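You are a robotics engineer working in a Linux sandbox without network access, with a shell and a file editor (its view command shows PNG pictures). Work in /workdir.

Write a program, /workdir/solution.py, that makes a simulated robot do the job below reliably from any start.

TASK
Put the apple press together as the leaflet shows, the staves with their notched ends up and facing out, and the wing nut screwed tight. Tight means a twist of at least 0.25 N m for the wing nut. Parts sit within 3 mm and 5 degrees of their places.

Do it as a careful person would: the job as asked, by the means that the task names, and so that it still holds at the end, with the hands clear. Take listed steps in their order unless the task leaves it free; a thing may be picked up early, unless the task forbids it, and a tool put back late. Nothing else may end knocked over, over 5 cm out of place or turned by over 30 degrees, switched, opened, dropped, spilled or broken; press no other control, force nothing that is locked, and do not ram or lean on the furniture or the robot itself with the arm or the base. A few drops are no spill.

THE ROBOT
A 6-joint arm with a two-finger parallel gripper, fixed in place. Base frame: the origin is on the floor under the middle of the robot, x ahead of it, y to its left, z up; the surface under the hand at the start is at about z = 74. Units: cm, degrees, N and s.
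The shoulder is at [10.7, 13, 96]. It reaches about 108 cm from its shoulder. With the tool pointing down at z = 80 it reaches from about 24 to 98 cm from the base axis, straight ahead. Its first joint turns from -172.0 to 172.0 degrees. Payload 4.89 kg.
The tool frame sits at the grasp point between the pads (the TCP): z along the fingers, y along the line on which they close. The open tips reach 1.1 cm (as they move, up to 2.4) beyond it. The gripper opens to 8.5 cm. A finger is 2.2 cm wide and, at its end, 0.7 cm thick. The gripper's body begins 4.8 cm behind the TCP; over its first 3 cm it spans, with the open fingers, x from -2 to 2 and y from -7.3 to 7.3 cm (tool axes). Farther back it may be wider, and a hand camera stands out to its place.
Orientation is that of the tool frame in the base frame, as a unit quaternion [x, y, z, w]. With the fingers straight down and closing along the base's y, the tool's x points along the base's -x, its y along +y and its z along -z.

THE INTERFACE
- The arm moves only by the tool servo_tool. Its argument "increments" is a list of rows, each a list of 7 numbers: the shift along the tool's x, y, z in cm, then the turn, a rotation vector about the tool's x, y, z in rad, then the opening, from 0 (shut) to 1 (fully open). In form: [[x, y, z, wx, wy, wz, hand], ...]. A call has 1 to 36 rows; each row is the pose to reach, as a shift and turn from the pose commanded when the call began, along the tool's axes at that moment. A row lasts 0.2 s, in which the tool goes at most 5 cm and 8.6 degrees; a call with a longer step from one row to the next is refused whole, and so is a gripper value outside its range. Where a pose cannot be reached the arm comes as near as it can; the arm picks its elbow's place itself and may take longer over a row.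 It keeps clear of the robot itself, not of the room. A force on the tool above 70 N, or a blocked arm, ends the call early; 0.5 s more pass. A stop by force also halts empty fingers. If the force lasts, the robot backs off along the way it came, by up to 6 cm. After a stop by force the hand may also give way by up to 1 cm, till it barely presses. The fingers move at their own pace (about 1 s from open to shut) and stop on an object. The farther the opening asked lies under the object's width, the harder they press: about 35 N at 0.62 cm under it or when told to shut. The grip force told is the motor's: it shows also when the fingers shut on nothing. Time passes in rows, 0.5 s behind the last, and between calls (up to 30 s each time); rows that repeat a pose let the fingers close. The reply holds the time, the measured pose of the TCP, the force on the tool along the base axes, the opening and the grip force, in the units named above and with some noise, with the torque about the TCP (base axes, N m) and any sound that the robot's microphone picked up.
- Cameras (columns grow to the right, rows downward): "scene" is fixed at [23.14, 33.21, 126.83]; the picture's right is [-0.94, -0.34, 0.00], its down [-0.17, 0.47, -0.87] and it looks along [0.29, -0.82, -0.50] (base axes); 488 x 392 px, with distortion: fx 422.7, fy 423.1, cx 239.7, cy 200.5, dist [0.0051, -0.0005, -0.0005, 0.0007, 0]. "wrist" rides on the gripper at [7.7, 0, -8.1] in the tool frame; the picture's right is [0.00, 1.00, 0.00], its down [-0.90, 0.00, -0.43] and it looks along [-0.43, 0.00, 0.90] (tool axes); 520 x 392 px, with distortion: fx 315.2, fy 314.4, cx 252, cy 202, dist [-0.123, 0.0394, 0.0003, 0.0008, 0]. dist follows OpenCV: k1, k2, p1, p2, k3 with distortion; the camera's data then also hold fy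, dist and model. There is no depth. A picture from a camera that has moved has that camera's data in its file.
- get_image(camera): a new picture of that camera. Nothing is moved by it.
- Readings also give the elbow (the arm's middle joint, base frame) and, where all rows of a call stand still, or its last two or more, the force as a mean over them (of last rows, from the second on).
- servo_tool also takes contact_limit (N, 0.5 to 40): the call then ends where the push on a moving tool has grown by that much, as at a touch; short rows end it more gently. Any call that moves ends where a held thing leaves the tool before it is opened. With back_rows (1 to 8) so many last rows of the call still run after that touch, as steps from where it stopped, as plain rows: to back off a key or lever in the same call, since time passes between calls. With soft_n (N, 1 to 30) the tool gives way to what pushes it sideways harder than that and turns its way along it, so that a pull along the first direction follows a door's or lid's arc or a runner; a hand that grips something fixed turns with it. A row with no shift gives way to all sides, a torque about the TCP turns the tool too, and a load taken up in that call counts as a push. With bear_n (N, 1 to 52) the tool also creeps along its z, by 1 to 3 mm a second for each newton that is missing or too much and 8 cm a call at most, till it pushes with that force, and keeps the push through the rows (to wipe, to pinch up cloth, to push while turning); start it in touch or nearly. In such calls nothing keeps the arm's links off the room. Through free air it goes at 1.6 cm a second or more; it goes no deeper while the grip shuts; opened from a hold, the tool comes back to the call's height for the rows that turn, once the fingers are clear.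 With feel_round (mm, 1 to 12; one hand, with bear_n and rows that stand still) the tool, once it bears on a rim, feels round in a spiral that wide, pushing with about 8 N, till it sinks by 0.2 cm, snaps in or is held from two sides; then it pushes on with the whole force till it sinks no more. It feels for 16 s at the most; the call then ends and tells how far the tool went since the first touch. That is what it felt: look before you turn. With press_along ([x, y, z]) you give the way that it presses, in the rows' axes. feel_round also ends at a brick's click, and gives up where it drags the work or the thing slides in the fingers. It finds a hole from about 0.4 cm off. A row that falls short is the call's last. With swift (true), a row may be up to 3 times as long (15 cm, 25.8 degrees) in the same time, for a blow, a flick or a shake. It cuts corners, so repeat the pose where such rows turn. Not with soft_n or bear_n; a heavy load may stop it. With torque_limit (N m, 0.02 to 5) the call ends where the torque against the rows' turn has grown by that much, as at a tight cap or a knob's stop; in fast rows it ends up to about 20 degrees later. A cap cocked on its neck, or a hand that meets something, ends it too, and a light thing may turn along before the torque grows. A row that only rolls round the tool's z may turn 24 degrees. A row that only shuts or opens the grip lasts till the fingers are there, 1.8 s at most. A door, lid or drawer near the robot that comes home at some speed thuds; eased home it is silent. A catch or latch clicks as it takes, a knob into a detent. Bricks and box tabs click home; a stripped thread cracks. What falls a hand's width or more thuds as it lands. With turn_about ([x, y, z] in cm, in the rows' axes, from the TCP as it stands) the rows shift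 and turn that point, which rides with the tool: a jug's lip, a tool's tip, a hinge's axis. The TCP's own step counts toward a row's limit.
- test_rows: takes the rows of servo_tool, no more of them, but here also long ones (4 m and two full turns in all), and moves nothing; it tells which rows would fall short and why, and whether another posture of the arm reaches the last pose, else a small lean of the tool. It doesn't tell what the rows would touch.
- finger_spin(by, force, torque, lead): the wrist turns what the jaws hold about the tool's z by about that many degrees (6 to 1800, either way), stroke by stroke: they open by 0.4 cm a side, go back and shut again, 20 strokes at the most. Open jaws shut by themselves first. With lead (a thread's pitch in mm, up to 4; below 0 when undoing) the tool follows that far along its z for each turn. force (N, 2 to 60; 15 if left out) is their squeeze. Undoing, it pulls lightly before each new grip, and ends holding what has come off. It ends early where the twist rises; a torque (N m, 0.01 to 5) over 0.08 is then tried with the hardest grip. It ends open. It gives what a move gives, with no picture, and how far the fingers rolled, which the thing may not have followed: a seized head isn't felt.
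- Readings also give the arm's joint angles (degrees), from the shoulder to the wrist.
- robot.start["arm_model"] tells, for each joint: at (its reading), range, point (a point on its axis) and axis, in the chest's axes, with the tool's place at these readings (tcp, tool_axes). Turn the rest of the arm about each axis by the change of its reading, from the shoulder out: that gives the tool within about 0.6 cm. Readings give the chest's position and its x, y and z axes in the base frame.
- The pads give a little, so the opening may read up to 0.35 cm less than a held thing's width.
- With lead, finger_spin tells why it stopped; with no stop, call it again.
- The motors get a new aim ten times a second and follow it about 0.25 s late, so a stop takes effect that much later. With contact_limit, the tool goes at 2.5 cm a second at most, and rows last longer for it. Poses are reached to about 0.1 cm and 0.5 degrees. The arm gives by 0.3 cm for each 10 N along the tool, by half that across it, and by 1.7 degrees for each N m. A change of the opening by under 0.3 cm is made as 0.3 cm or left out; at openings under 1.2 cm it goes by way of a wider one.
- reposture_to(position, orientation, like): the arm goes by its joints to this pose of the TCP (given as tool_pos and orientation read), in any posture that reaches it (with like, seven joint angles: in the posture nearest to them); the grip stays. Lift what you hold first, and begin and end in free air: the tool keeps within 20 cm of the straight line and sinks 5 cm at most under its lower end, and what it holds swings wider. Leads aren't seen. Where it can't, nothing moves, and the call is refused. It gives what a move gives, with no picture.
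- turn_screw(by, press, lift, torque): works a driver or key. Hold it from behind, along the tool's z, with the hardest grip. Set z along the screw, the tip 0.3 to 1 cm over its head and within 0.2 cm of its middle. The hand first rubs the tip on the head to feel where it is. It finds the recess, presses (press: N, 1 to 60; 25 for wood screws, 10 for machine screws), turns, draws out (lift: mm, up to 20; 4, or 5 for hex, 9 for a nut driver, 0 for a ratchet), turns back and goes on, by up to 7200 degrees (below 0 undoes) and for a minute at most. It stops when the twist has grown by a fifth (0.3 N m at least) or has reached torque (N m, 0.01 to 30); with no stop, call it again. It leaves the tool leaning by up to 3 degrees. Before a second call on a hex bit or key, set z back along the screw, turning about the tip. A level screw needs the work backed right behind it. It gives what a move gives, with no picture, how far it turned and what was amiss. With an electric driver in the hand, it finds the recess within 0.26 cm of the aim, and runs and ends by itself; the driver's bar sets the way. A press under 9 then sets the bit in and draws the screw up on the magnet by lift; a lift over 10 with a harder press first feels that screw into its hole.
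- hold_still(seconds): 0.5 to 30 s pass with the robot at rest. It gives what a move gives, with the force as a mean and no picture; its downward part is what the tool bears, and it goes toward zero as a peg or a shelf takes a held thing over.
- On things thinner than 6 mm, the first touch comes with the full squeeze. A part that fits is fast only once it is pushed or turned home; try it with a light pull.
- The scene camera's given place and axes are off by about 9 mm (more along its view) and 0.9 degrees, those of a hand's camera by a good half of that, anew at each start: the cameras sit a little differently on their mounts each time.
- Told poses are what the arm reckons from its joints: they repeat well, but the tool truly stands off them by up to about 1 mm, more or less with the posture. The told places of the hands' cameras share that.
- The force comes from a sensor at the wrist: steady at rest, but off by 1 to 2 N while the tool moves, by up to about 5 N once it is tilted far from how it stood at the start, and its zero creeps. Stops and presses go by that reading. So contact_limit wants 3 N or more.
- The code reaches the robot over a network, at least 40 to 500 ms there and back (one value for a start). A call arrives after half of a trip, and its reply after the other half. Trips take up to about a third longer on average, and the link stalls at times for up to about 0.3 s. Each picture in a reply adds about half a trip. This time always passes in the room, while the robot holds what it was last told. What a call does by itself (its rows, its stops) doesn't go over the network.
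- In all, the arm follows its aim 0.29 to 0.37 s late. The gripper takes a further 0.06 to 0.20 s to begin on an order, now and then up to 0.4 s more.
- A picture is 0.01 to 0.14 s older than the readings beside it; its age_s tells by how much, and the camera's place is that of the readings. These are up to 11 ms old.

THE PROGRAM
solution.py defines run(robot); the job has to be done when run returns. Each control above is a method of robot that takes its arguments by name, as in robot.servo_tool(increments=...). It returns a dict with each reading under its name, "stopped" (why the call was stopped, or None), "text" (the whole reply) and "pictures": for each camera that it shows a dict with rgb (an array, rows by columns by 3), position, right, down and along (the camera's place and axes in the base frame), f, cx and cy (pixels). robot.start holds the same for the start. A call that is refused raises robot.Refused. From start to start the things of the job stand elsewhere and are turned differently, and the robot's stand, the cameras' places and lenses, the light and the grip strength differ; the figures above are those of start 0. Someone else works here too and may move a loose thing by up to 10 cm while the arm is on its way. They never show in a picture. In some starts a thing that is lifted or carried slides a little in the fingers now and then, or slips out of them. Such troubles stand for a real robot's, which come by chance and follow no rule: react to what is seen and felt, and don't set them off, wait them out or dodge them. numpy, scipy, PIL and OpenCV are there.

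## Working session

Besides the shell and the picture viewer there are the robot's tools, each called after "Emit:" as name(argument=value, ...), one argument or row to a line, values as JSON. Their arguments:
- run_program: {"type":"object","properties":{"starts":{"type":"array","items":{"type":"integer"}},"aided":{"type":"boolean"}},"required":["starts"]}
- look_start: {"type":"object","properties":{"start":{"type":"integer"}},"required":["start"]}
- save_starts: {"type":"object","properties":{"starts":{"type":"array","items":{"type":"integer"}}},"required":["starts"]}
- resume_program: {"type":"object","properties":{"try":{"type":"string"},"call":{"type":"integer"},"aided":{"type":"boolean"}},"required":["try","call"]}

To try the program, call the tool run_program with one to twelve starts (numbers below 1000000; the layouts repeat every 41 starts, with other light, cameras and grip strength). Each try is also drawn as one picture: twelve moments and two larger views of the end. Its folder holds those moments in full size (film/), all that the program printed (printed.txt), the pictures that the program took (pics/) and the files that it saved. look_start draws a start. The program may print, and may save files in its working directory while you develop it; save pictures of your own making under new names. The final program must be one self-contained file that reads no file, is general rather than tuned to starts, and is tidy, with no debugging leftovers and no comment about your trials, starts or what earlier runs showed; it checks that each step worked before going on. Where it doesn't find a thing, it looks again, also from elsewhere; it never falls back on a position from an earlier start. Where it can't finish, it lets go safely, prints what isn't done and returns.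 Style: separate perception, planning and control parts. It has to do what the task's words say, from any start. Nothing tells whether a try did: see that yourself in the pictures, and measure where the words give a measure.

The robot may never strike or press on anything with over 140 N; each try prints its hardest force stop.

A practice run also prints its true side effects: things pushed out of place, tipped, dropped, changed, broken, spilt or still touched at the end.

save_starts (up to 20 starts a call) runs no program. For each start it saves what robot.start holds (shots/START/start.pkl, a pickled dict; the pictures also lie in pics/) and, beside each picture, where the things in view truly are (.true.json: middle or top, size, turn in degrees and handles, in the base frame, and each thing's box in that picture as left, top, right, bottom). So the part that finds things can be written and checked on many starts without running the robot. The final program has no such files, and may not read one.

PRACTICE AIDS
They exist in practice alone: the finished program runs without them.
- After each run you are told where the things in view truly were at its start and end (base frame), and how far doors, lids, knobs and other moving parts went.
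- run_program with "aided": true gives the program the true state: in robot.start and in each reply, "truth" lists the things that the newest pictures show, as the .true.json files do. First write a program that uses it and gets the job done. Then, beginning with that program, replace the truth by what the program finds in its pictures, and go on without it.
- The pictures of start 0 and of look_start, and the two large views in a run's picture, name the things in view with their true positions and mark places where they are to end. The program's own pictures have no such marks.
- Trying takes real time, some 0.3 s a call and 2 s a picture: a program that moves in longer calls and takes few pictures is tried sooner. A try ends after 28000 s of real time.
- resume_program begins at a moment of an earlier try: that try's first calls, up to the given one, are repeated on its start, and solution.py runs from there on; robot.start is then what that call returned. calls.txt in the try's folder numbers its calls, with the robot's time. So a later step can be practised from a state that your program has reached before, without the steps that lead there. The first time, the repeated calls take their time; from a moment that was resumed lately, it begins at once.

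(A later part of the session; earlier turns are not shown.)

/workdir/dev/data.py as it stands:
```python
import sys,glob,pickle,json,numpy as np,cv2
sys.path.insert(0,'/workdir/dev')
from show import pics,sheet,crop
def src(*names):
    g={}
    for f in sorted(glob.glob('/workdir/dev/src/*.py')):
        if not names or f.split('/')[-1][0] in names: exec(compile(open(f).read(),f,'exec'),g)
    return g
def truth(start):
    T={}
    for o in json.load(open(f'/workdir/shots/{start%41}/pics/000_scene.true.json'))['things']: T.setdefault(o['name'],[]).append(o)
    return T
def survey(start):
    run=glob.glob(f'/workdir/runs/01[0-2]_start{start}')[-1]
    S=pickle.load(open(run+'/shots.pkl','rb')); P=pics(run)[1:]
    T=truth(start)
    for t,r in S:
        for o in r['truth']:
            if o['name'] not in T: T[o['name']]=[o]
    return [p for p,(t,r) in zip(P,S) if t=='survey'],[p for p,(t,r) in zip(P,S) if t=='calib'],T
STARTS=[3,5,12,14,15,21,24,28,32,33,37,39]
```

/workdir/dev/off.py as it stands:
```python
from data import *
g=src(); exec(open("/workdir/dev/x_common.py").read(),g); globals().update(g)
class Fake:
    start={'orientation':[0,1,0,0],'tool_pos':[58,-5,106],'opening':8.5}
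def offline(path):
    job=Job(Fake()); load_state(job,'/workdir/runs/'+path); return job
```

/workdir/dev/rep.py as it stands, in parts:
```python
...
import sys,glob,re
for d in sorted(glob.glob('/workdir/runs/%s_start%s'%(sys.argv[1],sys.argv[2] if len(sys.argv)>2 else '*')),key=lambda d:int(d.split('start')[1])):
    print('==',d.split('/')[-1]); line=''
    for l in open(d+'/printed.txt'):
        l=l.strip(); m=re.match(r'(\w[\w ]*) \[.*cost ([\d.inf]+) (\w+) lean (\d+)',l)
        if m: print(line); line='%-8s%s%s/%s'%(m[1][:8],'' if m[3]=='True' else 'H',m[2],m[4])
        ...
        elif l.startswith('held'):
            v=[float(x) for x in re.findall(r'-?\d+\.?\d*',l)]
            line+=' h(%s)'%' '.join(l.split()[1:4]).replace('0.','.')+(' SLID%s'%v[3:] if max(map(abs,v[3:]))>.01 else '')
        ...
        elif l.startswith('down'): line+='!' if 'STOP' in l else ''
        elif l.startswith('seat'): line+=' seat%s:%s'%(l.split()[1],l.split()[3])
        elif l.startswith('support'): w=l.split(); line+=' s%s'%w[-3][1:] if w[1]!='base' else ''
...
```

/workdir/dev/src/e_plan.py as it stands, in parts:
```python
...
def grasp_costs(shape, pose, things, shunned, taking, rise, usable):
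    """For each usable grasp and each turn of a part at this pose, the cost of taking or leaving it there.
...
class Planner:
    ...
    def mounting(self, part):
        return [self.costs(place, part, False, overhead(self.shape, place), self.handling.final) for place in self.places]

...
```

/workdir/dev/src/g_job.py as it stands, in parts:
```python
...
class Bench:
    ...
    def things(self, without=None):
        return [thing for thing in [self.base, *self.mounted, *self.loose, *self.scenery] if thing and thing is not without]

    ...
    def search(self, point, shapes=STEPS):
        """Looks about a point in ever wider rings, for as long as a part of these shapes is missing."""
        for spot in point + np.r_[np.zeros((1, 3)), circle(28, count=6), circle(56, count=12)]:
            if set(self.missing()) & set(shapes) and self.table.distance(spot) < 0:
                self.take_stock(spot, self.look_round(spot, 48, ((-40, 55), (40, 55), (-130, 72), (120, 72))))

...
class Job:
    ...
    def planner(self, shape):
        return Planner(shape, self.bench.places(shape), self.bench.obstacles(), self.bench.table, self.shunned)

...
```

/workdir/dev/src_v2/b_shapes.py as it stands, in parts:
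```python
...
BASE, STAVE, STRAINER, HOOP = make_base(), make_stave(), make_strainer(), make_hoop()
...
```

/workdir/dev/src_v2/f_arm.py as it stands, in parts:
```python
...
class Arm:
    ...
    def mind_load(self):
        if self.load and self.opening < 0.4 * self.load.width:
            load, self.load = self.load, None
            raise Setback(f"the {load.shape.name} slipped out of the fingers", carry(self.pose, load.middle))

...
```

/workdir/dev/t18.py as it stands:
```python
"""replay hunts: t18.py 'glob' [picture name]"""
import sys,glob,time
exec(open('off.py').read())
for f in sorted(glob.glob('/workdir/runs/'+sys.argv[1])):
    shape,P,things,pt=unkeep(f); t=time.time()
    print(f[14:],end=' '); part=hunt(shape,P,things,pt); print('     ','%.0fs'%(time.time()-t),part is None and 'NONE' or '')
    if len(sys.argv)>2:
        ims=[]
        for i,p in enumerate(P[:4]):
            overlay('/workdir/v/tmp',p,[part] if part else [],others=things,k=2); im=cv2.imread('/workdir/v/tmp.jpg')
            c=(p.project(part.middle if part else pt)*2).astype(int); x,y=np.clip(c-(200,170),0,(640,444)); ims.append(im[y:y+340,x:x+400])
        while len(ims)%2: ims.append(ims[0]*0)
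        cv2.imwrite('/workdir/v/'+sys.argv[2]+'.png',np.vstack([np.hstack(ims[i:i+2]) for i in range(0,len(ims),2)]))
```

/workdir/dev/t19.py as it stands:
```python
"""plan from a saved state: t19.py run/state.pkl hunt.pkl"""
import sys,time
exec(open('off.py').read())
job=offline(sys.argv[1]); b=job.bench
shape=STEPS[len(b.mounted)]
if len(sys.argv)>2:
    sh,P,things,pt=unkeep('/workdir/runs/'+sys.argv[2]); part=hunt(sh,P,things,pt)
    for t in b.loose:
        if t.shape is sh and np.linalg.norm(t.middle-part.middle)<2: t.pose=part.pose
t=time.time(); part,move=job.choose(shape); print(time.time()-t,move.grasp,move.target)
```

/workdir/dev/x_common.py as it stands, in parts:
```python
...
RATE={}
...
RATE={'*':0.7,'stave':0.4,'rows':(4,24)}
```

Emit:
run_program(
  starts=[21,22,23,24,25,26],
  aided=true,
)

```text
start 21: the program ran to its end; ended at 1716 s after 852 calls; force stops 0; side effects: gk press stave7 on the floor; picture: runs/026_start21/film.png
truly, at the start (base frame, cm): press base middle [78.0, 5.8, 84.0], turned 10.0 degrees; oak stave middle [95.3, 20.2, 79.5], turned 22.0 degrees; oak stave middle [94.5, 14.3, 79.5], turned 92.0 degrees; oak stave middle [60.7, 2.1, 79.5], turned 102.0 degrees; oak stave middle [74.5, 21.7, 79.5], turned 77.0 degrees; oak stave middle [99.7, 44.7, 79.5], turned 83.0 degrees; oak stave middle [76.8, 36.1, 79.5], turned 97.0 degrees; oak stave middle [89.3, 48.5, 79.5], turned 81.0 degrees; oak stave middle [67.1, 34.5, 79.5], turned 71.0 degrees; steel strainer middle [88.2, -13.6, 75.2], turned -93.0 degrees; iron hoop middle [68.8, -21.9, 74.9], turned 168.0 degrees; beech follower middle [91.9, -25.6, 78.6], turned -99.0 degrees; pressing block middle [62.2, 17.7, 75.2], turned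 99.0 degrees; brass collar middle [66.2, 26.2, 74.6], turned 106.0 degrees; wing nut middle [68.7, 43.3, 75.2], turned -125.0 degrees
truly, at the end (base frame, cm): press base middle [78.0, 5.8, 84.0], turned 10.0 degrees; oak stave middle [78.9, -39.1, 79.5], turned -180.0 degrees; oak stave middle [82.8, 3.4, 82.5], turned 55.0 degrees; oak stave middle [71.8, 5.8, 82.5], turned -80.0 degrees; oak stave middle [74.3, 1.9, 82.5], turned -34.0 degrees; oak stave middle [81.2, 11.9, 82.5], turned 146.0 degrees; oak stave middle [72.8, 10.3, 82.5], turned -125.0 degrees; oak stave middle [83.8, 8.0, 82.5], turned 100.0 degrees; oak stave middle [-20.1, 27.1, 2.1], turned -75.0 degrees; steel strainer middle [77.8, 6.8, 78.2], turned -49.0 degrees; iron hoop middle [68.8, -21.9, 74.9], turned 168.0 degrees; beech follower middle [91.9, -25.6, 78.6], turned -99.0 degrees; pressing block middle [62.2, 17.7, 75.2], turned 99.0 degrees; brass collar middle [66.2, 26.2, 74.6], turned 106.0 degrees; wing nut middle [68.7, 43.3, 75.2], turned -125.0 degrees
 -0.01 -0.    0.37]
   shut t 1635.4  [0.0, 1.2, -1.6] 3.78 
  held 0.66 0.63 0.57 [0. 0. 0. 0. 0. 0.]
   down [-0.01  0.08 -0.01 -0.37  0.12  0.15] t 1646.4 STOP [-0.4, 0.8, -0.6] 3.78 
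stave [ 79.  -39.   79.5] cost 21.3 False lean 45
  confirm 0.91 [-0.13 -0.07  0.   -0.    0.   -1.7 ]
  confirm 0.87 [-0.    0.03  0.   -0.01 -0.    1.03]
   shut t 1663.8  [0.1, 1.0, -1.7] 3.78 
  held 0.72 0.68 0.60 [0. 0. 0. 0. 0. 0.]
   down [-0.06 -0.03 -0.02 -0.03  0.04 -0.07] t 1671.7 STOP [0.0, 1.2, -0.5] 3.78 
stave [ 79.  -39.   79.5] cost 21.3 False lean 45
  confirm 0.94 [ 0.04 -0.07  0.   -0.   -0.    0.61]
  confirm 0.90 [ 0.    0.01  0.   -0.01  0.   -0.08]
   shut t 1689.0  [-0.1, 1.4, -1.7] 3.78 
  held 0.74 0.72 0.62 [0. 0. 0. 0. 0. 0.]
   down [-0.02  0.03  0.01  0.07  0.27 -0.03] t 1696.6 STOP [0.4, 0.7, -0.5] 3.78 
Not mounted: stave, stave, hoop, follower, block, collar, wing nut

start 22: the program ran to its end; ended at 1100 s after 652 calls; force stops 0; side effects: none; picture: runs/026_start22/film.png
truly, at the start (base frame, cm): press base middle [62.2, 39.0, 84.0], turned -43.0 degrees; oak stave middle [26.4, 50.5, 79.5], turned 110.0 degrees; oak stave middle [72.8, 52.1, 79.5], turned -170.0 degrees; oak stave middle [56.8, 71.0, 79.5], turned 106.0 degrees; oak stave middle [60.9, 64.2, 79.5], turned -139.0 degrees; oak stave middle [25.9, 61.0, 79.5], turned 84.0 degrees; oak stave middle [67.3, 60.1, 79.5], turned 152.0 degrees; oak stave middle [52.2, 74.8, 79.5], turned -149.0 degrees; oak stave middle [28.1, 55.7, 79.5], turned 131.0 degrees; steel strainer middle [86.2, 34.7, 75.2], turned 26.0 degrees; iron hoop middle [83.1, 5.4, 74.9], turned -34.0 degrees; beech follower middle [67.8, 19.1, 78.6], turned -46.0 degrees; pressing block middle [37.0, 54.1, 75.2], turned 69.0 degrees; brass collar middle [38.8, 79.0, 74.6], turned 52.0 degrees; wing nut middle [44.8, 46.4, 75.2], turned 172.0 degrees; stave holder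 middle [45.3, 62.2, 75.3], turned -45.0 degrees
truly, at the end (base frame, cm): press base middle [62.2, 39.0, 84.0], turned -43.0 degrees; oak stave middle [58.8, 35.4, 82.5], turned -43.0 degrees; oak stave middle [62.7, 46.0, 82.5], turned -178.0 degrees; oak stave middle [63.2, 33.8, 82.5], turned 2.0 degrees; oak stave middle [67.1, 44.3, 82.5], turned 138.0 degrees; oak stave middle [67.4, 35.8, 82.5], turned 47.0 degrees; oak stave middle [56.9, 39.6, 82.5], turned -87.0 degrees; oak stave middle [60.0, 42.2, 83.4], turned -131.0 degrees; oak stave middle [69.0, 40.1, 82.5], turned 92.0 degrees; steel strainer middle [63.0, 39.9, 78.2], turned 18.0 degrees; iron hoop middle [83.1, 5.4, 74.9], turned -34.0 degrees; beech follower middle [67.8, 19.1, 78.6], turned -46.0 degrees; pressing block middle [37.0, 54.1, 75.2], turned 68.0 degrees; brass collar middle [38.8, 79.0, 74.6], turned 52.0 degrees; wing nut middle [44.8, 46.4, 75.2], turned 172.0 degrees
n 88
Setback: found no way to move the stave
   at [102.59  27.38  91.55] t 1045.3  [2.7, -2.4, 2.2] 8.48 
    support stave 0.50 of 199
stave [129.59  35.07  77.1 ] cost inf True lean 88
Setback: found no way to move the stave
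   at [102.55  27.4   91.55] t 1055.4  [1.5, -2.7, 2.2] 8.48 
    support stave 0.52 of 199
stave [129.59  35.07  77.1 ] cost inf True lean 88
Setback: found no way to move the stave
   at [102.51  27.44  91.48] t 1065.8  [1.8, -3.0, 1.7] 8.48 
    support stave 0.51 of 199
stave [129.59  35.07  77.1 ] cost inf True lean 88
Setback: found no way to move the stave
   at [102.55  27.44  91.48] t 1076.3  [2.0, -2.7, 2.0] 8.48 
    support stave 0.51 of 199
stave [129.59  35.07  77.1 ] cost inf True lean 88
Setback: found no way to move the stave
   at [102.55  27.36  91.5 ] t 1086.7  [1.6, -2.6, 2.1] 8.48 
Not mounted: stave, hoop, follower, block, collar, wing nut

start 23: the program ran to its end; ended at 1814 s after 816 calls; force stops 0; side effects: none; picture: runs/026_start23/film.png
truly, at the start (base frame, cm): press base middle [52.4, -38.2, 84.0], turned -76.0 degrees; oak stave middle [39.8, 10.4, 79.5], turned 179.0 degrees; oak stave middle [64.2, -20.5, 79.5], turned -39.0 degrees; oak stave middle [66.4, -11.0, 79.5], turned 78.0 degrees; oak stave middle [34.1, -25.8, 79.5], turned 65.0 degrees; oak stave middle [62.1, 9.3, 79.5], turned 54.0 degrees; oak stave middle [54.0, -20.5, 79.5], turned 9.0 degrees; oak stave middle [68.4, -1.0, 79.5], turned -95.0 degrees; oak stave middle [37.0, -19.5, 79.5], turned -126.0 degrees; steel strainer middle [63.8, -57.4, 75.2], turned -168.0 degrees; iron hoop middle [39.0, -68.4, 74.9], turned 142.0 degrees; beech follower middle [61.5, -73.7, 78.6], turned 27.0 degrees; pressing block middle [34.8, -34.6, 75.2], turned 103.0 degrees; brass collar middle [39.2, -7.0, 74.6], turned 173.0 degrees; wing nut middle [44.1, 0.2, 75.2], turned -115.0 degrees; stave holder middle [56.0, -8.0, 75.3], turned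 -90.0 degrees
truly, at the end (base frame, cm): press base middle [52.4, -38.2, 84.0], turned -76.0 degrees; oak stave middle [58.7, -41.0, 82.5], turned 59.0 degrees; oak stave middle [55.0, -43.8, 82.5], turned 14.0 degrees; oak stave middle [47.7, -39.4, 82.5], turned -76.0 degrees; oak stave middle [48.4, -34.8, 82.5], turned -121.0 degrees; oak stave middle [56.7, -32.7, 82.5], turned 149.0 degrees; oak stave middle [59.4, -36.4, 82.5], turned 104.0 degrees; oak stave middle [50.4, -43.1, 82.5], turned -31.0 degrees; oak stave middle [52.1, -32.0, 82.5], turned -166.0 degrees; iron hoop middle [53.4, -37.8, 86.5], turned -76.0 degrees; beech follower middle [53.5, -37.9, 84.0], turned -57.0 degrees; pressing block middle [53.5, -37.9, 89.8], turned 104.0 degrees; brass collar middle [53.6, -37.8, 91.6], turned -170.0 degrees; wing nut middle [53.6, -37.9, 93.9], turned 113.0 degrees
-0.8, -0.4, 3.2] 5.56 
   turn 180 [-0.09 -0.04 -0.1 ] [0.04, -0.1, 0.03] t 1753.1  [-0.7, -0.1, 3.2] 5.56 
   turn 180 [-0.11 -0.06 -0.08] [-0.33, -0.3, 0.03] t 1763.5  [-4.4, 0.2, 3.8] 5.56 
   turn 180 [-0.05 -0.02 -0.11] [0.0, -0.06, 0.02] t 1773.5  [-0.7, -0.5, 3.1] 5.56 
   turn 180 [-0.02 -0.04 -0.09] [-0.01, -0.07, 0.04] t 1783.2  [-2.5, -1.8, 2.9] 5.56 
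   turn 180 [-0.15 -0.1  -0.07] [0.22, 0.11, -0.19] t 1793.3 stopped in row 10: the torque grew by the amount asked; the commanded pose is now the measured one [2.0, -2.8, 0.3] 5.6 
   twist [-0.05, -0.13, 0.25]
   twist [0.2, 0.08, 0.36]
   twist [0.19, 0.0, 0.39]
   twist [0.0, -0.09, 0.49]
   tight after 2230.626094390905
    support hoop 0.92 of 360
    support follower 0.97 of 39
    support block 0.85 of 151
    support collar 0.24 of 68
    support wing nut 0.98 of 110
The press is put together and its wing nut is tight.

start 24: the program ran to its end; ended at 1827 s after 996 calls; force stops 1, the hardest at 74 N; side effects: none; picture: runs/026_start24/film.png
truly, at the start (base frame, cm): press base middle [46.5, 46.2, 84.0], turned -2.0 degrees; oak stave middle [6.8, 65.8, 79.5], turned -121.0 degrees; oak stave middle [14.9, 27.3, 79.5], turned 147.0 degrees; oak stave middle [36.3, 61.8, 79.5], turned -16.0 degrees; oak stave middle [29.0, 61.3, 79.5], turned -19.0 degrees; oak stave middle [28.4, 31.4, 79.5], turned -99.0 degrees; oak stave middle [17.9, 40.6, 79.5], turned 179.0 degrees; oak stave middle [13.0, 62.0, 79.5], turned -151.0 degrees; oak stave middle [16.1, 35.2, 79.5], turned -80.0 degrees; steel strainer middle [67.0, 59.3, 75.2], turned -99.0 degrees; iron hoop middle [75.6, 34.4, 74.9], turned -168.0 degrees; beech follower middle [87.8, 57.0, 78.6], turned -10.0 degrees; pressing block middle [39.4, 28.1, 75.2], turned -50.0 degrees; brass collar middle [27.5, 38.2, 74.6], turned -111.0 degrees; wing nut middle [3.8, 29.1, 75.2], turned -59.0 degrees
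truly, at the end (base frame, cm): press base middle [46.5, 46.2, 84.0], turned -2.0 degrees; oak stave middle [52.6, 47.1, 82.5], turned 88.0 degrees; oak stave middle [40.4, 47.5, 82.5], turned -92.0 degrees; oak stave middle [42.1, 43.2, 82.5], turned -47.0 degrees; oak stave middle [46.3, 41.2, 82.5], turned -2.0 degrees; oak stave middle [51.0, 51.5, 82.5], turned 133.0 degrees; oak stave middle [42.4, 51.7, 82.5], turned -137.0 degrees; oak stave middle [46.7, 53.4, 82.5], turned 178.0 degrees; oak stave middle [50.7, 42.9, 82.5], turned 43.0 degrees; steel strainer middle [46.5, 47.4, 78.2], turned 103.0 degrees; iron hoop middle [46.6, 47.3, 86.5], turned 178.0 degrees; beech follower middle [46.5, 47.4, 84.0], turned 135.0 degrees; pressing block middle [46.4, 47.3, 89.8], turned 178.0 degrees; brass collar middle [46.5, 47.4, 91.6], turned 162.0 degrees; wing nut middle [46.5, 47.3, 93.9], turned -95.0 degrees
4, 2.9] 5.57 
   turn 180 [ 0.1  -0.19 -0.1 ] [0.01, -0.22, 0.05] t 1764.2  [-3.5, -4.1, 3.0] 5.57 
   turn 180 [ 0.03 -0.05 -0.1 ] [0.01, -0.2, 0.05] t 1773.7  [-3.6, -4.0, 3.4] 5.57 
   turn 180 [ 0.03 -0.11 -0.08] [-0.07, -0.14, 0.07] t 1783.7  [-2.5, -1.0, 4.9] 5.57 
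   turn 180 [ 0.06 -0.08 -0.08] [0.04, -0.13, 0.04] t 1794.1  [-2.9, -4.5, 5.4] 5.57 
   turn 180 [ 0.06 -0.19 -0.12] [-0.03, -0.25, 0.05] t 1804.2  [-2.1, -3.7, 2.4] 5.57 
   turn 123 [ 0.05 -0.05 -0.13] [-0.01, -0.22, -0.38] t 1813.2 stopped in row 9: the torque grew by the amount asked; the commanded pose is now the measured one [-2.4, 0.6, -1.8] 5.57 
   twist [0.03, -0.2, 0.47]
   tight after 2173.1255965974506
    support hoop 0.79 of 370
    support follower 0.89 of 46
    support block 0.59 of 151
    support collar 0.42 of 68
    support wing nut 0.90 of 110
The press is put together and its wing nut is tight.

start 25: the program ran to its end; ended at 1392 s after 722 calls; force stops 0; side effects: none; picture: runs/026_start25/film.png
truly, at the start (base frame, cm): press base middle [32.6, 59.9, 84.0], turned 78.0 degrees; oak stave middle [14.1, 41.9, 79.5], turned 28.0 degrees; oak stave middle [25.7, 44.9, 79.5], turned -177.0 degrees; oak stave middle [32.1, 41.2, 79.5], turned 149.0 degrees; oak stave middle [18.8, 43.4, 79.5], turned 94.0 degrees; oak stave middle [9.8, 49.4, 79.5], turned -93.0 degrees; oak stave middle [5.7, 44.3, 79.5], turned 101.0 degrees; oak stave middle [-2.2, 37.8, 79.5], turned 171.0 degrees; oak stave middle [5.3, 51.6, 79.5], turned 83.0 degrees; steel strainer middle [57.6, 68.3, 75.2], turned 47.0 degrees; iron hoop middle [58.2, 45.2, 74.9], turned 156.0 degrees; beech follower middle [72.9, 74.7, 78.6], turned 150.0 degrees; pressing block middle [7.8, 72.6, 75.2], turned 156.0 degrees; brass collar middle [-11.4, 40.5, 74.6], turned -110.0 degrees; wing nut middle [-10.0, 48.2, 75.2], turned -27.0 degrees; stave holder middle [8.0, 61.0, 75.3], turned 0.0 degrees
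truly, at the end (base frame, cm): press base middle [32.6, 59.9, 84.0], turned 78.0 degrees; oak stave middle [32.7, 66.1, 82.5], turned 169.0 degrees; oak stave middle [25.5, 61.3, 82.5], turned -101.0 degrees; oak stave middle [30.3, 54.1, 82.5], turned -12.0 degrees; oak stave middle [36.6, 63.5, 82.5], turned 124.0 degrees; oak stave middle [28.2, 65.2, 82.5], turned -147.0 degrees; oak stave middle [37.5, 58.9, 82.5], turned 79.0 degrees; oak stave middle [26.4, 56.8, 82.5], turned -56.0 degrees; oak stave middle [34.9, 55.0, 82.5], turned 33.0 degrees; steel strainer middle [31.4, 60.2, 78.2], turned 78.0 degrees; iron hoop middle [31.5, 60.2, 86.5], turned 79.0 degrees; beech follower middle [59.4, 74.4, 77.2], turned -18.0 degrees; pressing block middle [7.8, 72.6, 75.2], turned 156.0 degrees; brass collar middle [-11.4, 40.5, 74.6], turned -110.0 degrees; wing nut middle [-10.0, 48.2, 75.2], turned -27.0 degrees
   at [ 47.81  58.36 101.67] t 1282.4  [0.2, 0.3, 0.0] 8.48 
    support follower 1.00 of 489
follower [59.32 74.42 77.26] cost inf True lean 100
Setback: found no way to move the follower
   at [ 47.78  58.38 101.71] t 1306.2  [-0.1, 0.2, 0.1] 8.48 
    support follower 1.00 of 488
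follower [59.32 74.42 77.26] cost inf True lean 100
Setback: found no way to move the follower
   at [ 47.79  58.39 101.71] t 1329.7  [0.6, -0.3, 0.0] 8.48 
    support follower 0.99 of 488
follower [59.32 74.42 77.26] cost inf True lean 100
Setback: found no way to move the follower
   at [ 47.82  58.39 101.65] t 1353.3  [0.0, -0.4, -0.1] 8.48 
    support follower 0.99 of 489
follower [59.32 74.42 77.26] cost inf True lean 100
Setback: found no way to move the follower
   at [ 47.82  58.32 101.73] t 1377.0  [-0.1, 0.0, -0.1] 8.48 
    support hoop 0.95 of 387
Not mounted: follower, block, collar, wing nut

start 26: the program ran to its end; ended at 543 s after 303 calls; force stops 0; side effects: none; picture: runs/026_start26/film.png
truly, at the start (base frame, cm): press base middle [65.3, -40.0, 84.0], turned -90.0 degrees; oak stave middle [61.8, -7.4, 79.5], turned 66.0 degrees; oak stave middle [53.5, -20.9, 79.5], turned -143.0 degrees; oak stave middle [56.7, -0.8, 79.5], turned 55.0 degrees; oak stave middle [49.8, -43.0, 79.5], turned -112.0 degrees; oak stave middle [46.3, -20.1, 79.5], turned 40.0 degrees; oak stave middle [78.2, 3.2, 79.5], turned 0.0 degrees; oak stave middle [81.7, -32.8, 79.5], turned -169.0 degrees; oak stave middle [83.2, -7.5, 79.5], turned -15.0 degrees; steel strainer middle [70.7, -57.9, 75.2], turned -175.0 degrees; iron hoop middle [52.5, -68.6, 74.9], turned 133.0 degrees; beech follower middle [90.0, -67.0, 78.6], turned 61.0 degrees; pressing block middle [60.0, -19.2, 75.2], turned -102.0 degrees; brass collar middle [47.3, -28.4, 74.6], turned 51.0 degrees; wing nut middle [50.0, -3.1, 75.2], turned -64.0 degrees
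truly, at the end (base frame, cm): press base middle [65.3, -40.0, 84.0], turned -90.0 degrees; oak stave middle [61.8, -7.4, 79.5], turned 66.0 degrees; oak stave middle [53.5, -20.9, 79.5], turned -143.0 degrees; oak stave middle [56.7, -0.8, 79.5], turned 55.0 degrees; oak stave middle [49.8, -43.0, 79.5], turned -112.0 degrees; oak stave middle [46.3, -20.1, 79.5], turned 40.0 degrees; oak stave middle [78.2, 3.2, 79.5], turned 0.0 degrees; oak stave middle [81.7, -32.8, 79.5], turned -169.0 degrees; oak stave middle [83.2, -7.5, 79.5], turned -15.0 degrees; steel strainer middle [66.4, -40.0, 78.2], turned 135.0 degrees; iron hoop middle [52.5, -68.6, 74.9], turned 133.0 degrees; beech follower middle [90.0, -67.0, 78.6], turned 61.0 degrees; pressing block middle [60.0, -19.2, 75.2], turned -102.0 degrees; brass collar middle [47.3, -28.4, 74.6], turned 51.0 degrees; wing nut middle [50.0, -3.1, 75.2], turned -64.0 degrees; lid middle [112.5, 18.0, 103.1], turned -80.0 degrees
.6, -0.9] 8.48 
    support strainer 0.57 of 442
strainer [110.67  19.38  78.05] cost inf True lean 68
Setback: found no way to move the strainer
   at [ 91.19  15.83 101.68] t 483.6  [0.2, 1.2, -0.7] 8.48 
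    support strainer 0.56 of 442
strainer [110.67  19.38  78.05] cost inf True lean 68
Setback: found no way to move the strainer
   at [ 91.21  15.79 101.76] t 503.3  [0.6, 1.0, 0.0] 8.48 
    support strainer 0.55 of 442
strainer [110.67  19.38  78.05] cost inf True lean 68
Setback: found no way to move the strainer
   at [ 91.21  15.76 101.74] t 522.7  [-0.4, 0.7, -0.7] 8.48 
    support strainer 0.56 of 442
strainer [110.67  19.38  78.05] cost inf True lean 68
Setback: found no way to move the strainer
   at [ 91.25  15.79 101.72] t 542.8  [0.3, 1.1, -0.3] 8.48 
Not mounted: strainer, stave, stave, stave, stave, stave, stave, stave, stave, hoop, follower, block, collar, wing nut
```

```bash
cd /workdir/dev; cat > rep2.py <<'E'
"""only the troubles of runs: rep2.py NNN [start]"""
import sys,glob,re
for d in sorted(glob.glob('/workdir/runs/%s_start%s'%(sys.argv[1],sys.argv[2] if len(sys.argv)>2 else '*')),key=lambda d:int(d.split('start')[1])):
    print('==',d.split('/')[-1],end=''); seen={}; t=0; busy=False
    for l in open(d+'/printed.txt'):
        l=l.strip(); m=re.match(r'(\w[\w ]*) \[.*cost ([\d.inf]+) (\w+) lean (\d+)',l); n=re.search(r' t (\d+)',l); t=n[1] if n else t
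        o=''
        if m:
            if busy or m[3]!='True': o=' <%s %s%s/%s>'%(m[1][:6],'' if m[3]=='True' else 'H',m[2],m[4])
        elif l.startswith('STATE'): busy=False; st=l.split()[1]
        elif l.startswith('SABO'): o='\n SAB z%.0f'%float(re.findall(r'[\d.]+',l)[-1])
        elif l.startswith('Setback'):
            busy=True; o=('' if 'slipped' in l else '\n')+' [%s@%s] '%(st if 'st' in dir() else '',t)+l[9:75].replace('slipped out of the fingers','OUT')
            seen[l]=seen.get(l,0)+1
            if 'no way' in l and seen[l]>1: o='.'; busy=False
        elif l.startswith('hunt'):
            v=re.findall(r'-?\d+\.?\d*',l); o=' {%s %s z%.1f d%s%s}'%(l.split()[1][:6],v[0],float(v[3]),','.join('%.1f'%float(x) for x in v[4:7]).replace('-0.0','0').replace('0.0','0'),' FREE' if 'free' in l else '')
        elif l.startswith('found'): o=' '+l.split()[-1]
        elif l.startswith('seat') and l.split()[1]!='0': o=' seat%s:%s'%(l.split()[1],l.split()[3])
        elif l.startswith(('Not','The ','Trace','NOTE')) or 'Error' in l: o='\n '+l[:120]
        print(o,end='')
    print()
E
python3 rep2.py 026
```

```text
== 026_start21
 SAB z95 [37@94] the strainer OUT {strain 1.08 z75.2 d0,0,1.0} 0.16 <strain 2.0/38>
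 SAB z90 [82@182] the stave OUT {stave 0.96 z75.9 d0,-1.0,0} {stave 0.89 z75.9 d0,-1.0,0} 0.14 <stave 0.5/40>
 SAB z97 [142@310] the stave OUT <stave 0.5/40>
 SAB z112 [348@718] the stave OUT {stave 0.88 z74.7 d1.0,0,0} {stave 0.92 z74.7 d1.0,0,0} 0.10 {stave 0.71 z78.7 d0,-0.4,0.9 FREE} 26.20 <stave 1.7/3>
 [348@726] the stave is not where it was {stave 0.53 z79.2 d-0.1,0,1.0 FREE} 28.93 <stave H9.9/50> <stave 1.7/24> <stave H21.3/45> <stave H4.9/55>
 [580@1277] the stave stands otherwise than was thought <stave H5.1/35> <stave 1.3/32>
 [580@1325] the stave stands otherwise than was thought <stave 1.7/24> <stave H21.3/45> <stave H21.3/45> <stave H21.3/45> <stave H21.3/45> <stave H21.3/45> <stave H21.3/45> <stave H21.3/45> <stave H21.3/45> <stave H21.3/45> <stave H21.3/45> <stave H21.3/45> <stave H21.3/45>
 Not mounted: stave, stave, hoop, follower, block, collar, wing nut
== 026_start22
 SAB z102 [37@86] the strainer OUT {strain 1.08 z75.2 d0,0,1.0} 0.15 <strain 2.0/38>
 SAB z91
 [81@160] SABOTAGE <stave 0.5/40> seat1:0.01
 SAB z101 [230@378] the stave OUT {stave 0.53 z76.5 d0.7,0.4,0.6 FREE} {stave 0.60 z77.1 d0.4,0.7,0.6 FREE} 63.40 <stave 1.8/24>
 SAB z108 [398@694] the stave OUT {stave 0.86 z75.9 d-1.0,0,0.2 FREE} {stave 0.82 z76.0 d-1.0,0,0.2 FREE} 0.19 <stave 1.7/24> <stave H5.8/30>
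 SAB z84 [460@828] the stave OUT {stave 1.02 z74.7 d-1.0,0,0} {stave 0.99 z74.7 d-1.0,0,0} 0.17 <stave H5.0/45> <stave 1.7/24>
 [545@968] found no way to move the stave <stave inf/88>...........
 Not mounted: stave, hoop, follower, block, collar, wing nut
== 026_start23
 SAB z94 [82@192] the stave OUT {stave 0.97 z74.7 d-1.0,0,0} {stave 0.91 z74.7 d-1.0,0,0} 0.08 {stave 1.01 z74.7 d1.0,0,0} {stave 0.99 z74.7 d1.0,0,0} 0.07 <stave 0.5/40>
 SAB z96 [159@379] the stave OUT {stave 0.98 z74.7 d1.0,0,0} {stave 0.98 z74.7 d1.0,0,0} 0.14 <stave 0.5/40>
 SAB z107 [223@524] the stave OUT {stave 0.99 z74.7 d1.0,0,0} {stave 0.99 z74.7 d1.0,0,0} 0.06 <stave H4.6/45> <stave 1.3/32> <stave H7.5/22> <stave H5.1/35>
 SAB z92 [352@809] the stave OUT {stave 0.98 z74.5 d1.0,0,0 FREE} {stave 0.98 z74.7 d1.0,0,0} 0.07 <stave H5.9/20> <stave 1.8/24> <stave H5.0/45> <stave H5.1/45>
 SAB z88 [472@1069] the stave OUT {stave 0.96 z74.7 d-1.0,0,0} {stave 0.96 z74.7 d-1.0,0,0} 0.15 <stave H5.7/22> <stave 1.7/24>
 SAB z102 [554@1252] the hoop OUT {hoop 0.86 z74.9 d0,0,1.0} 0.07 <hoop 1.7/12>
 SAB z106 [603@1378] the follower OUT {follow 1.06 z78.5 d0,0,1.0} 0.17 <follow 1.2/28> <wing n H21.1/38> {wing 1.01 z75.2 d0,1.0,0} 0.12 <wing n H3.0/45>
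 The press is put together and its wing nut is tight.
== 026_start24
 [37@45] the strainer is not where it was {strain 1.07 z75.2 d0,0,1.0} 0.14 <strain 2.0/38>
 SAB z103 [37@123] the strainer OUT {strain 1.07 z75.2 d0,0,1.0} 0.13 <strain 2.0/38> seat1:1.73 seat2:1.65 seat3:1.59 seat4:1.58 seat5:1.57 seat6:1.53 seat7:1.49 seat8:1.19 seat9:1.04 seat10:0.98 seat11:0.60 {stave 0.99 z74.7 d1.0,0,0} {stave 0.93 z74.7 d1.0,0,0} 0.13
 SAB z107 [290@524] the stave OUT {stave 0.85 z75.9 d0,1.0,0} {stave 0.84 z75.9 d0,1.0,0} 0.15 <stave 0.5/40>
 [378@701] found no way to carry the stave <stave 0.5/40>
 SAB z91 [445@817] the stave OUT {stave 0.98 z74.7 d-1.0,0,0} {stave 0.96 z74.7 d-1.0,0,0} 0.13 <stave 4.0/66> <stave H8.5/22>
 SAB z90 [519@957] the stave OUT {stave 0.94 z74.7 d1.0,0,0} {stave 0.97 z74.7 d1.0,0,0} 0.12 <stave H5.7/22> <stave 1.7/24> <stave H22.4/22> {stave 0.90 z74.7 d-1.0,0,0} {stave 0.89 z74.7 d-1.0,0,0} 0.13 <stave H5.0/45>
 SAB z107 [734@1334] the follower OUT {follow 1.02 z78.5 d0,0,1.0} 0.16 <follow 1.2/28>
 SAB z103 [802@1449] the collar OUT {collar 1.05 z74.6 d0,0,1.0} 0.12 <collar 2.6/0> <wing n H21.1/52> {wing 1.00 z75.2 d0,-1.0,0} {wing 0.99 z75.2 d0,1.0,0} 0.14 <wing n H6.0/30>
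 The press is put together and its wing nut is tight.
== 026_start25
 SAB z102 [38@100] the strainer OUT {strain 1.07 z75.2 d0,0,1.0} 0.12 <strain 2.0/38>
 SAB z105 [83@192] the stave OUT {stave 0.93 z74.7 d-1.0,0,0} {stave 0.91 z74.7 d-1.0,0,0} 0.10 <stave 0.5/40>
 [83@201] the stave stands otherwise than was thought <stave 0.5/40>
 [83@279] the stave stands otherwise than was thought <stave 0.7/32>
 [203@438] found no way to carry the stave.
 SAB z107 [252@523] the stave OUT {stave 1.01 z75.9 d0,-1.0,0} {stave 0.97 z75.9 d0,-1.0,0} 0.05 <stave 2.3/24> <stave H5.8/22> <stave H6.7/25>
 SAB z90 [389@775] the stave OUT {stave 0.99 z74.7 d-1.0,0,0} {stave 1.00 z74.7 d-1.0,0,0} 0.07 <stave H5.0/45> <stave 1.7/24>
 SAB z102 [503@951] the hoop OUT {hoop 0.91 z74.9 d0,0,1.0} 0.09 <hoop 1.8/12>
 SAB z107 [547@1075] the follower OUT {follow 1.03 z77.2 d-0.9,0,-0.4} {follow 0.98 z77.3 d0.7,0.6,-0.4 FREE} 0.10 <follow inf/100>
 [547@1082] found no way to move the follower <follow inf/100>..........
 Not mounted: follower, block, collar, wing nut
== 026_start26
 SAB z98 [37@90] the strainer OUT {strain 0.46 z78.0 d0.7,0.8,0 FREE} 74.07 <strain inf/68>
 [37@100] found no way to move the strainer <strain inf/68>..........
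 Not mounted: strainer, stave, stave, stave, stave, stave, stave, stave, stave, hoop, follower, block, collar, wing nut
```

```bash
cd /workdir
grep -n -B3 -A14 "SABOTAGE stave" runs/026_start21/printed.txt | sed -n 20,60p | cut -c1-170; grep -n "cost" runs/026_start21/printed.txt | sed -n 8,24p; sed -n '/SABOTAGE strainer/,/STATE/p' runs/026_start24/printed.txt | cut -c1-150 | head -70
```

```text
57-  confirm 0.91 [ 0.01  0.07 -0.    0.    0.    0.66]
58-  confirm 0.86 [-0.    0.02  0.   -0.    0.   -0.34]
59-   shut t 310.7  [-0.1, -0.4, -0.1] 1.01 
60:SABOTAGE stave [70.68 17.37 97.01]
61-Setback: the stave slipped out of the fingers
62-   at [70.68 17.37 97.01] t 319.8 SABOTAGE [-0.7, 0.0, -0.2] 0.0 
63-  base again [77.87  6.88] -79.62080674224393
64-    support block 0.98 of 312
65-    support collar 1.00 of 98
66-    support wing nut 0.99 of 47
67-    support stave 0.98 of 116
68-    support stave 0.96 of 366
69-    support stave 0.96 of 307
70-    support stave 0.90 of 303
71-    support stave 0.92 of 359
72-    support block 0.98 of 266
73-    support collar 1.00 of 116
74-    support wing nut 0.98 of 175
--
144-  confirm 0.93 [-0.01  0.05 -0.    0.   -0.    0.41]
145-  confirm 0.92 [ 0.04  0.   -0.    0.   -0.   -0.19]
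146-   shut t 718.5  [-0.3, -0.3, 0.2] 1.01 
147:SABOTAGE stave [ 84.62  13.14 111.84]
148-Setback: the stave slipped out of the fingers
149-   at [ 84.62  13.14 111.84] t 726.3 SABOTAGE [0.4, 0.5, -0.3] 0.0 
150-  base again [77.88  6.9 ] -79.54140679340878
151-    support block 0.98 of 310
152-    support collar 0.99 of 98
153-    support stave 0.94 of 359
154-  hunt stave 0.88 [75.41 20.7  74.7 ] down [ 1. -0. -0.]  0.84
155-  hunt stave 0.92 [75.4 20.7 74.7] down [1. 0. 0.]  0.87
156-  found stave off 0.10
157-    support block 0.97 of 258
158-    support collar 1.00 of 114
159-    support stave 0.89 of 211
160-    support stave 0.91 of 287
161-  hunt stave 0.71 [ 89.2  -21.72  78.7 ] down [-0.03 -0.44  0.9 ] free 0.71
129:stave [94.68 14.24 79.5 ] cost 1.9 True lean 32
143:stave [95.4  20.19 79.5 ] cost 1.7 True lean 24
163:stave [ 89.2  -21.72  78.7 ] cost 1.7 True lean 3
184:stave [58.14 12.43 75.88] cost 9.9 False lean 50
192:stave [ 79.  -39.   79.5] cost 1.7 True lean 24
208:stave [75.4 20.7 74.7] cost 21.3 False lean 45
216:stave [99.83 44.77 79.5 ] cost 4.9 False lean 55
221:stave [99.65 44.82 79.5 ] cost 5.1 False lean 35
227:stave [ 82.  -15.   79.5] cost 1.3 True lean 32
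231:stave [ 81.76 -14.98  79.5 ] cost 1.7 True lean 24
246:stave [ 79.  -39.   79.5] cost 21.3 False lean 45
252:stave [ 79.  -39.   79.5] cost 21.3 False lean 45
258:stave [ 79.  -39.   79.5] cost 21.3 False lean 45
264:stave [ 79.  -39.   79.5] cost 21.3 False lean 45
270:stave [ 79.  -39.   79.5] cost 21.3 False lean 45
276:stave [ 79.  -39.   79.5] cost 21.3 False lean 45
282:stave [ 79.  -39.   79.5] cost 21.3 False lean 45
SABOTAGE strainer [ 66.75  52.71 103.08]
Setback: the strainer slipped out of the fingers
   at [ 66.75  52.71 103.08] t 129.7 SABOTAGE [-0.6, 0.1, 0.2] 0.0 
    support follower 0.99 of 464
    support hoop 0.88 of 871
  hunt strainer 1.07 [65.49 53.25 75.15] down [-0. -0.  1.]  1.02
  found strainer off 0.13
strainer [65.49 53.25 75.15] cost 2.0 True lean 38
  confirm 1.00 [ 0.11 -0.    0.    0.    0.   -0.04]
  confirm 0.95 [ 0.03  0.    0.    0.    0.   -0.05]
   shut t 168.3  [-0.1, 0.5, 1.5] 2.4 
  held 0.99 0.12 0.84 [0. 0. 0. 0. 0. 0.]
  base 0.67 [-0.03  0.01  0.03]
    support base 0.92 of 424
   down [ 0.05 -0.05 16.57 -0.34  0.1  -0.06] t 186.3 STOP [1.9, -0.3, -1.5] 2.4 
   down [ 0.04  0.02 16.19  0.12 -0.01 -0.03] t 187.7  [3.3, -1.1, 0.3] 2.4 
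   down [ 0.06  0.07  0.58 -0.09  0.04 -0.08] t 195.7  [1.7, -3.1, 0.2] 2.4 
   down [ 0.08  0.05 -0.    0.02  0.01 -0.05] t 197.6 STOP [1.8, -4.0, 1.9] 2.4 
   seat 0 short -0.00 err [ 0.   -0.09]
    support strainer 0.91 of 120
STATE 106 t 201.4
```

View /workdir/runs/026_start21/film.png

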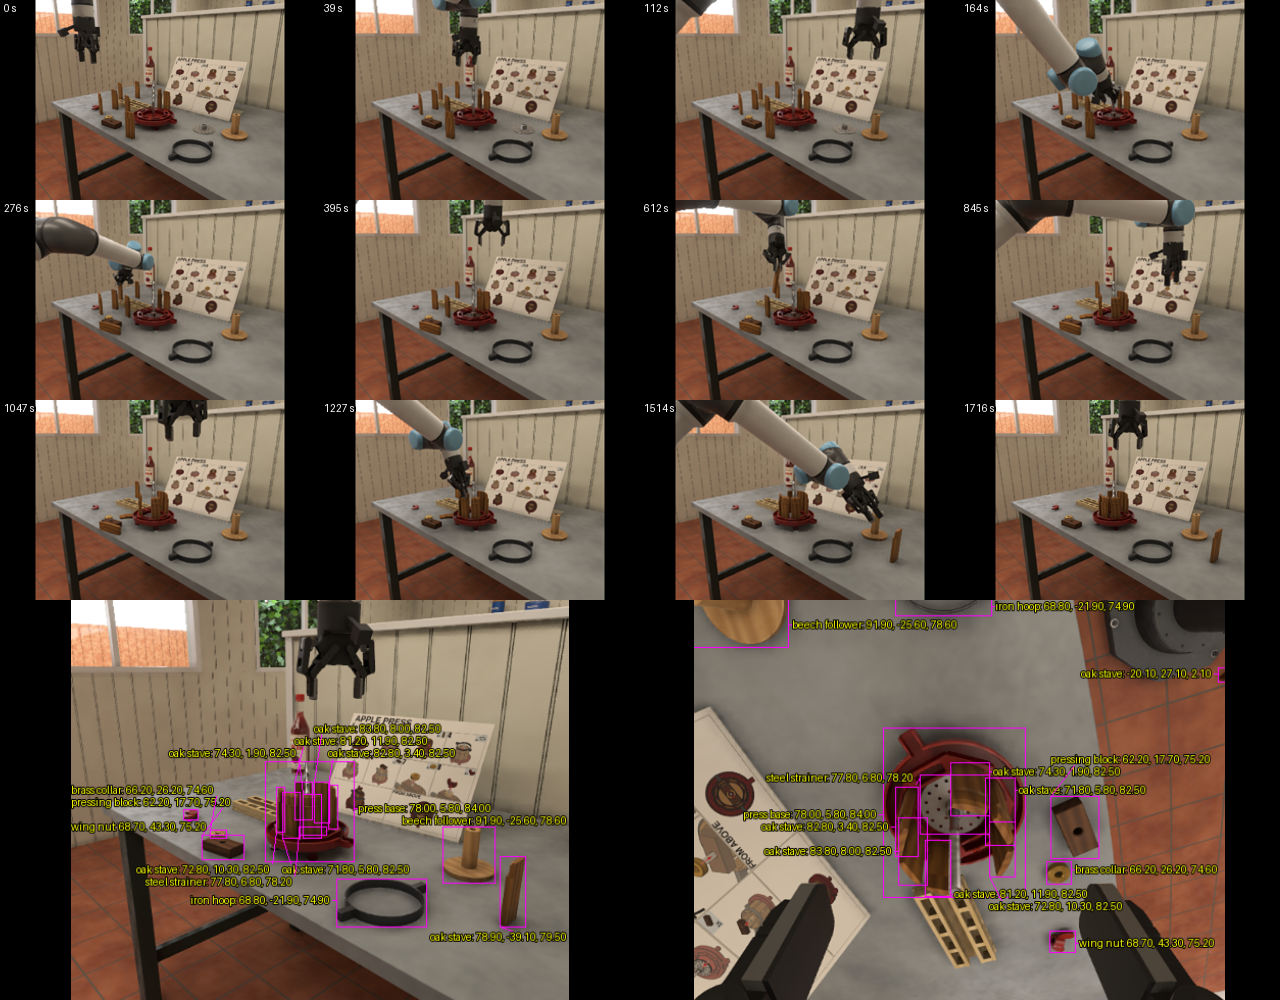

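```bash
cd /workdir/dev; ls ../runs/026_start21/state*; cat > t20.py <<'E'
import sys,time
exec(open('off.py').read())
job=offline(sys.argv[1]); b=job.bench
print([ (t.shape.name,t.middle) for t in b.loose]); print(len(b.mounted)); pl=job.planner(STAVE)
for p,c in zip(pl.places,pl.mounting(None)): print(p[:3,3],c[:10,0])
for t in b.things():
    print(t.shape.name,t.middle,[np.round(grasp_costs(STAVE,p,[t],[],False,12.5,pl.handling.final).min(),1) for p in pl.places])
E
python3 t20.py 026_start21/$(ls ../runs/026_start21 | grep state | sort -t_ -k2 -n | tail -1); grep -n "seat 1 \|70 N\|Setback" ../runs/026_start24/printed.txt | cut -c1-200 | head
```

```text
../runs/026_start21/state_142.pkl
../runs/026_start21/state_300.pkl
../runs/026_start21/state_326.pkl
../runs/026_start21/state_348.pkl
../runs/026_start21/state_37.pkl
../runs/026_start21/state_580.pkl
../runs/026_start21/state_649.pkl
../runs/026_start21/state_82.pkl
[('follower', array([ 92.03, -25.71,  78.55])), ('block', array([62.3 , 17.67, 75.17])), ('hoop', array([ 68.94, -21.99,  74.86])), ('collar', array([66.28, 26.16, 74.59])), ('wing nut', array([68.77, 43.25, 75.16])), ('stave', array([ 94.  , -23.07,  79.24])), ('stave', array([ 79. , -39. ,  79.5]))]
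7
[78.98  0.93 77.  ] [2.96 2.03 1.68  inf  inf  inf  inf 1.87  inf  inf]
[76.78 12.86 77.01] [ inf  inf 3.41  inf  inf  inf  inf 1.68 2.03 2.96]
base [78.09  5.79 83.96] [np.float64(0.3), np.float64(0.3)]
strainer [77.88  6.89 78.16] [np.float64(0.0), np.float64(0.0)]
stave [83.85  7.99 82.5 ] [np.float64(0.0), np.float64(0.0)]
stave [72.88 10.33 82.51] [np.float64(0.0), np.float64(1.1)]
stave [74.44  1.89 82.51] [np.float64(1.1), np.float64(0.0)]
stave [82.88  3.45 82.5 ] [np.float64(1.1), np.float64(0.0)]
stave [71.91  5.79 82.51] [np.float64(0.0), np.float64(0.0)]
stave [81.33 11.89 82.51] [np.float64(0.0), np.float64(1.2)]
follower [ 92.03 -25.71  78.55] [np.float64(0.0), np.float64(0.0)]
block [62.3  17.67 75.17] [np.float64(0.0), np.float64(0.0)]
hoop [ 68.94 -21.99  74.86] [np.float64(0.0), np.float64(0.0)]
collar [66.28 26.16 74.59] [np.float64(0.0), np.float64(0.0)]
wing nut [68.77 43.25 75.16] [np.float64(0.0), np.float64(0.0)]
stave [ 94.   -23.07  79.24] [np.float64(0.0), np.float64(0.0)]
stave [ 79.  -39.   79.5] [np.float64(0.0), np.float64(0.0)]
leaflet [111.71   4.81  87.65] [np.float64(0.0), np.float64(0.0)]
stave holder [86.06 31.99 75.25] [np.float64(0.0), np.float64(0.0)]
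6:Setback: the strainer is not where it was
17:Setback: the strainer slipped out of the fingers
60:   seat 1 short 1.73 err [-0.03 -0.04]
159:Setback: the stave slipped out of the fingers
204:Setback: found no way to carry the stave
244:Setback: the stave slipped out of the fingers
279:Setback: the stave slipped out of the fingers
360:Setback: the follower slipped out of the fingers
395:Setback: the collar slipped out of the fingers
```

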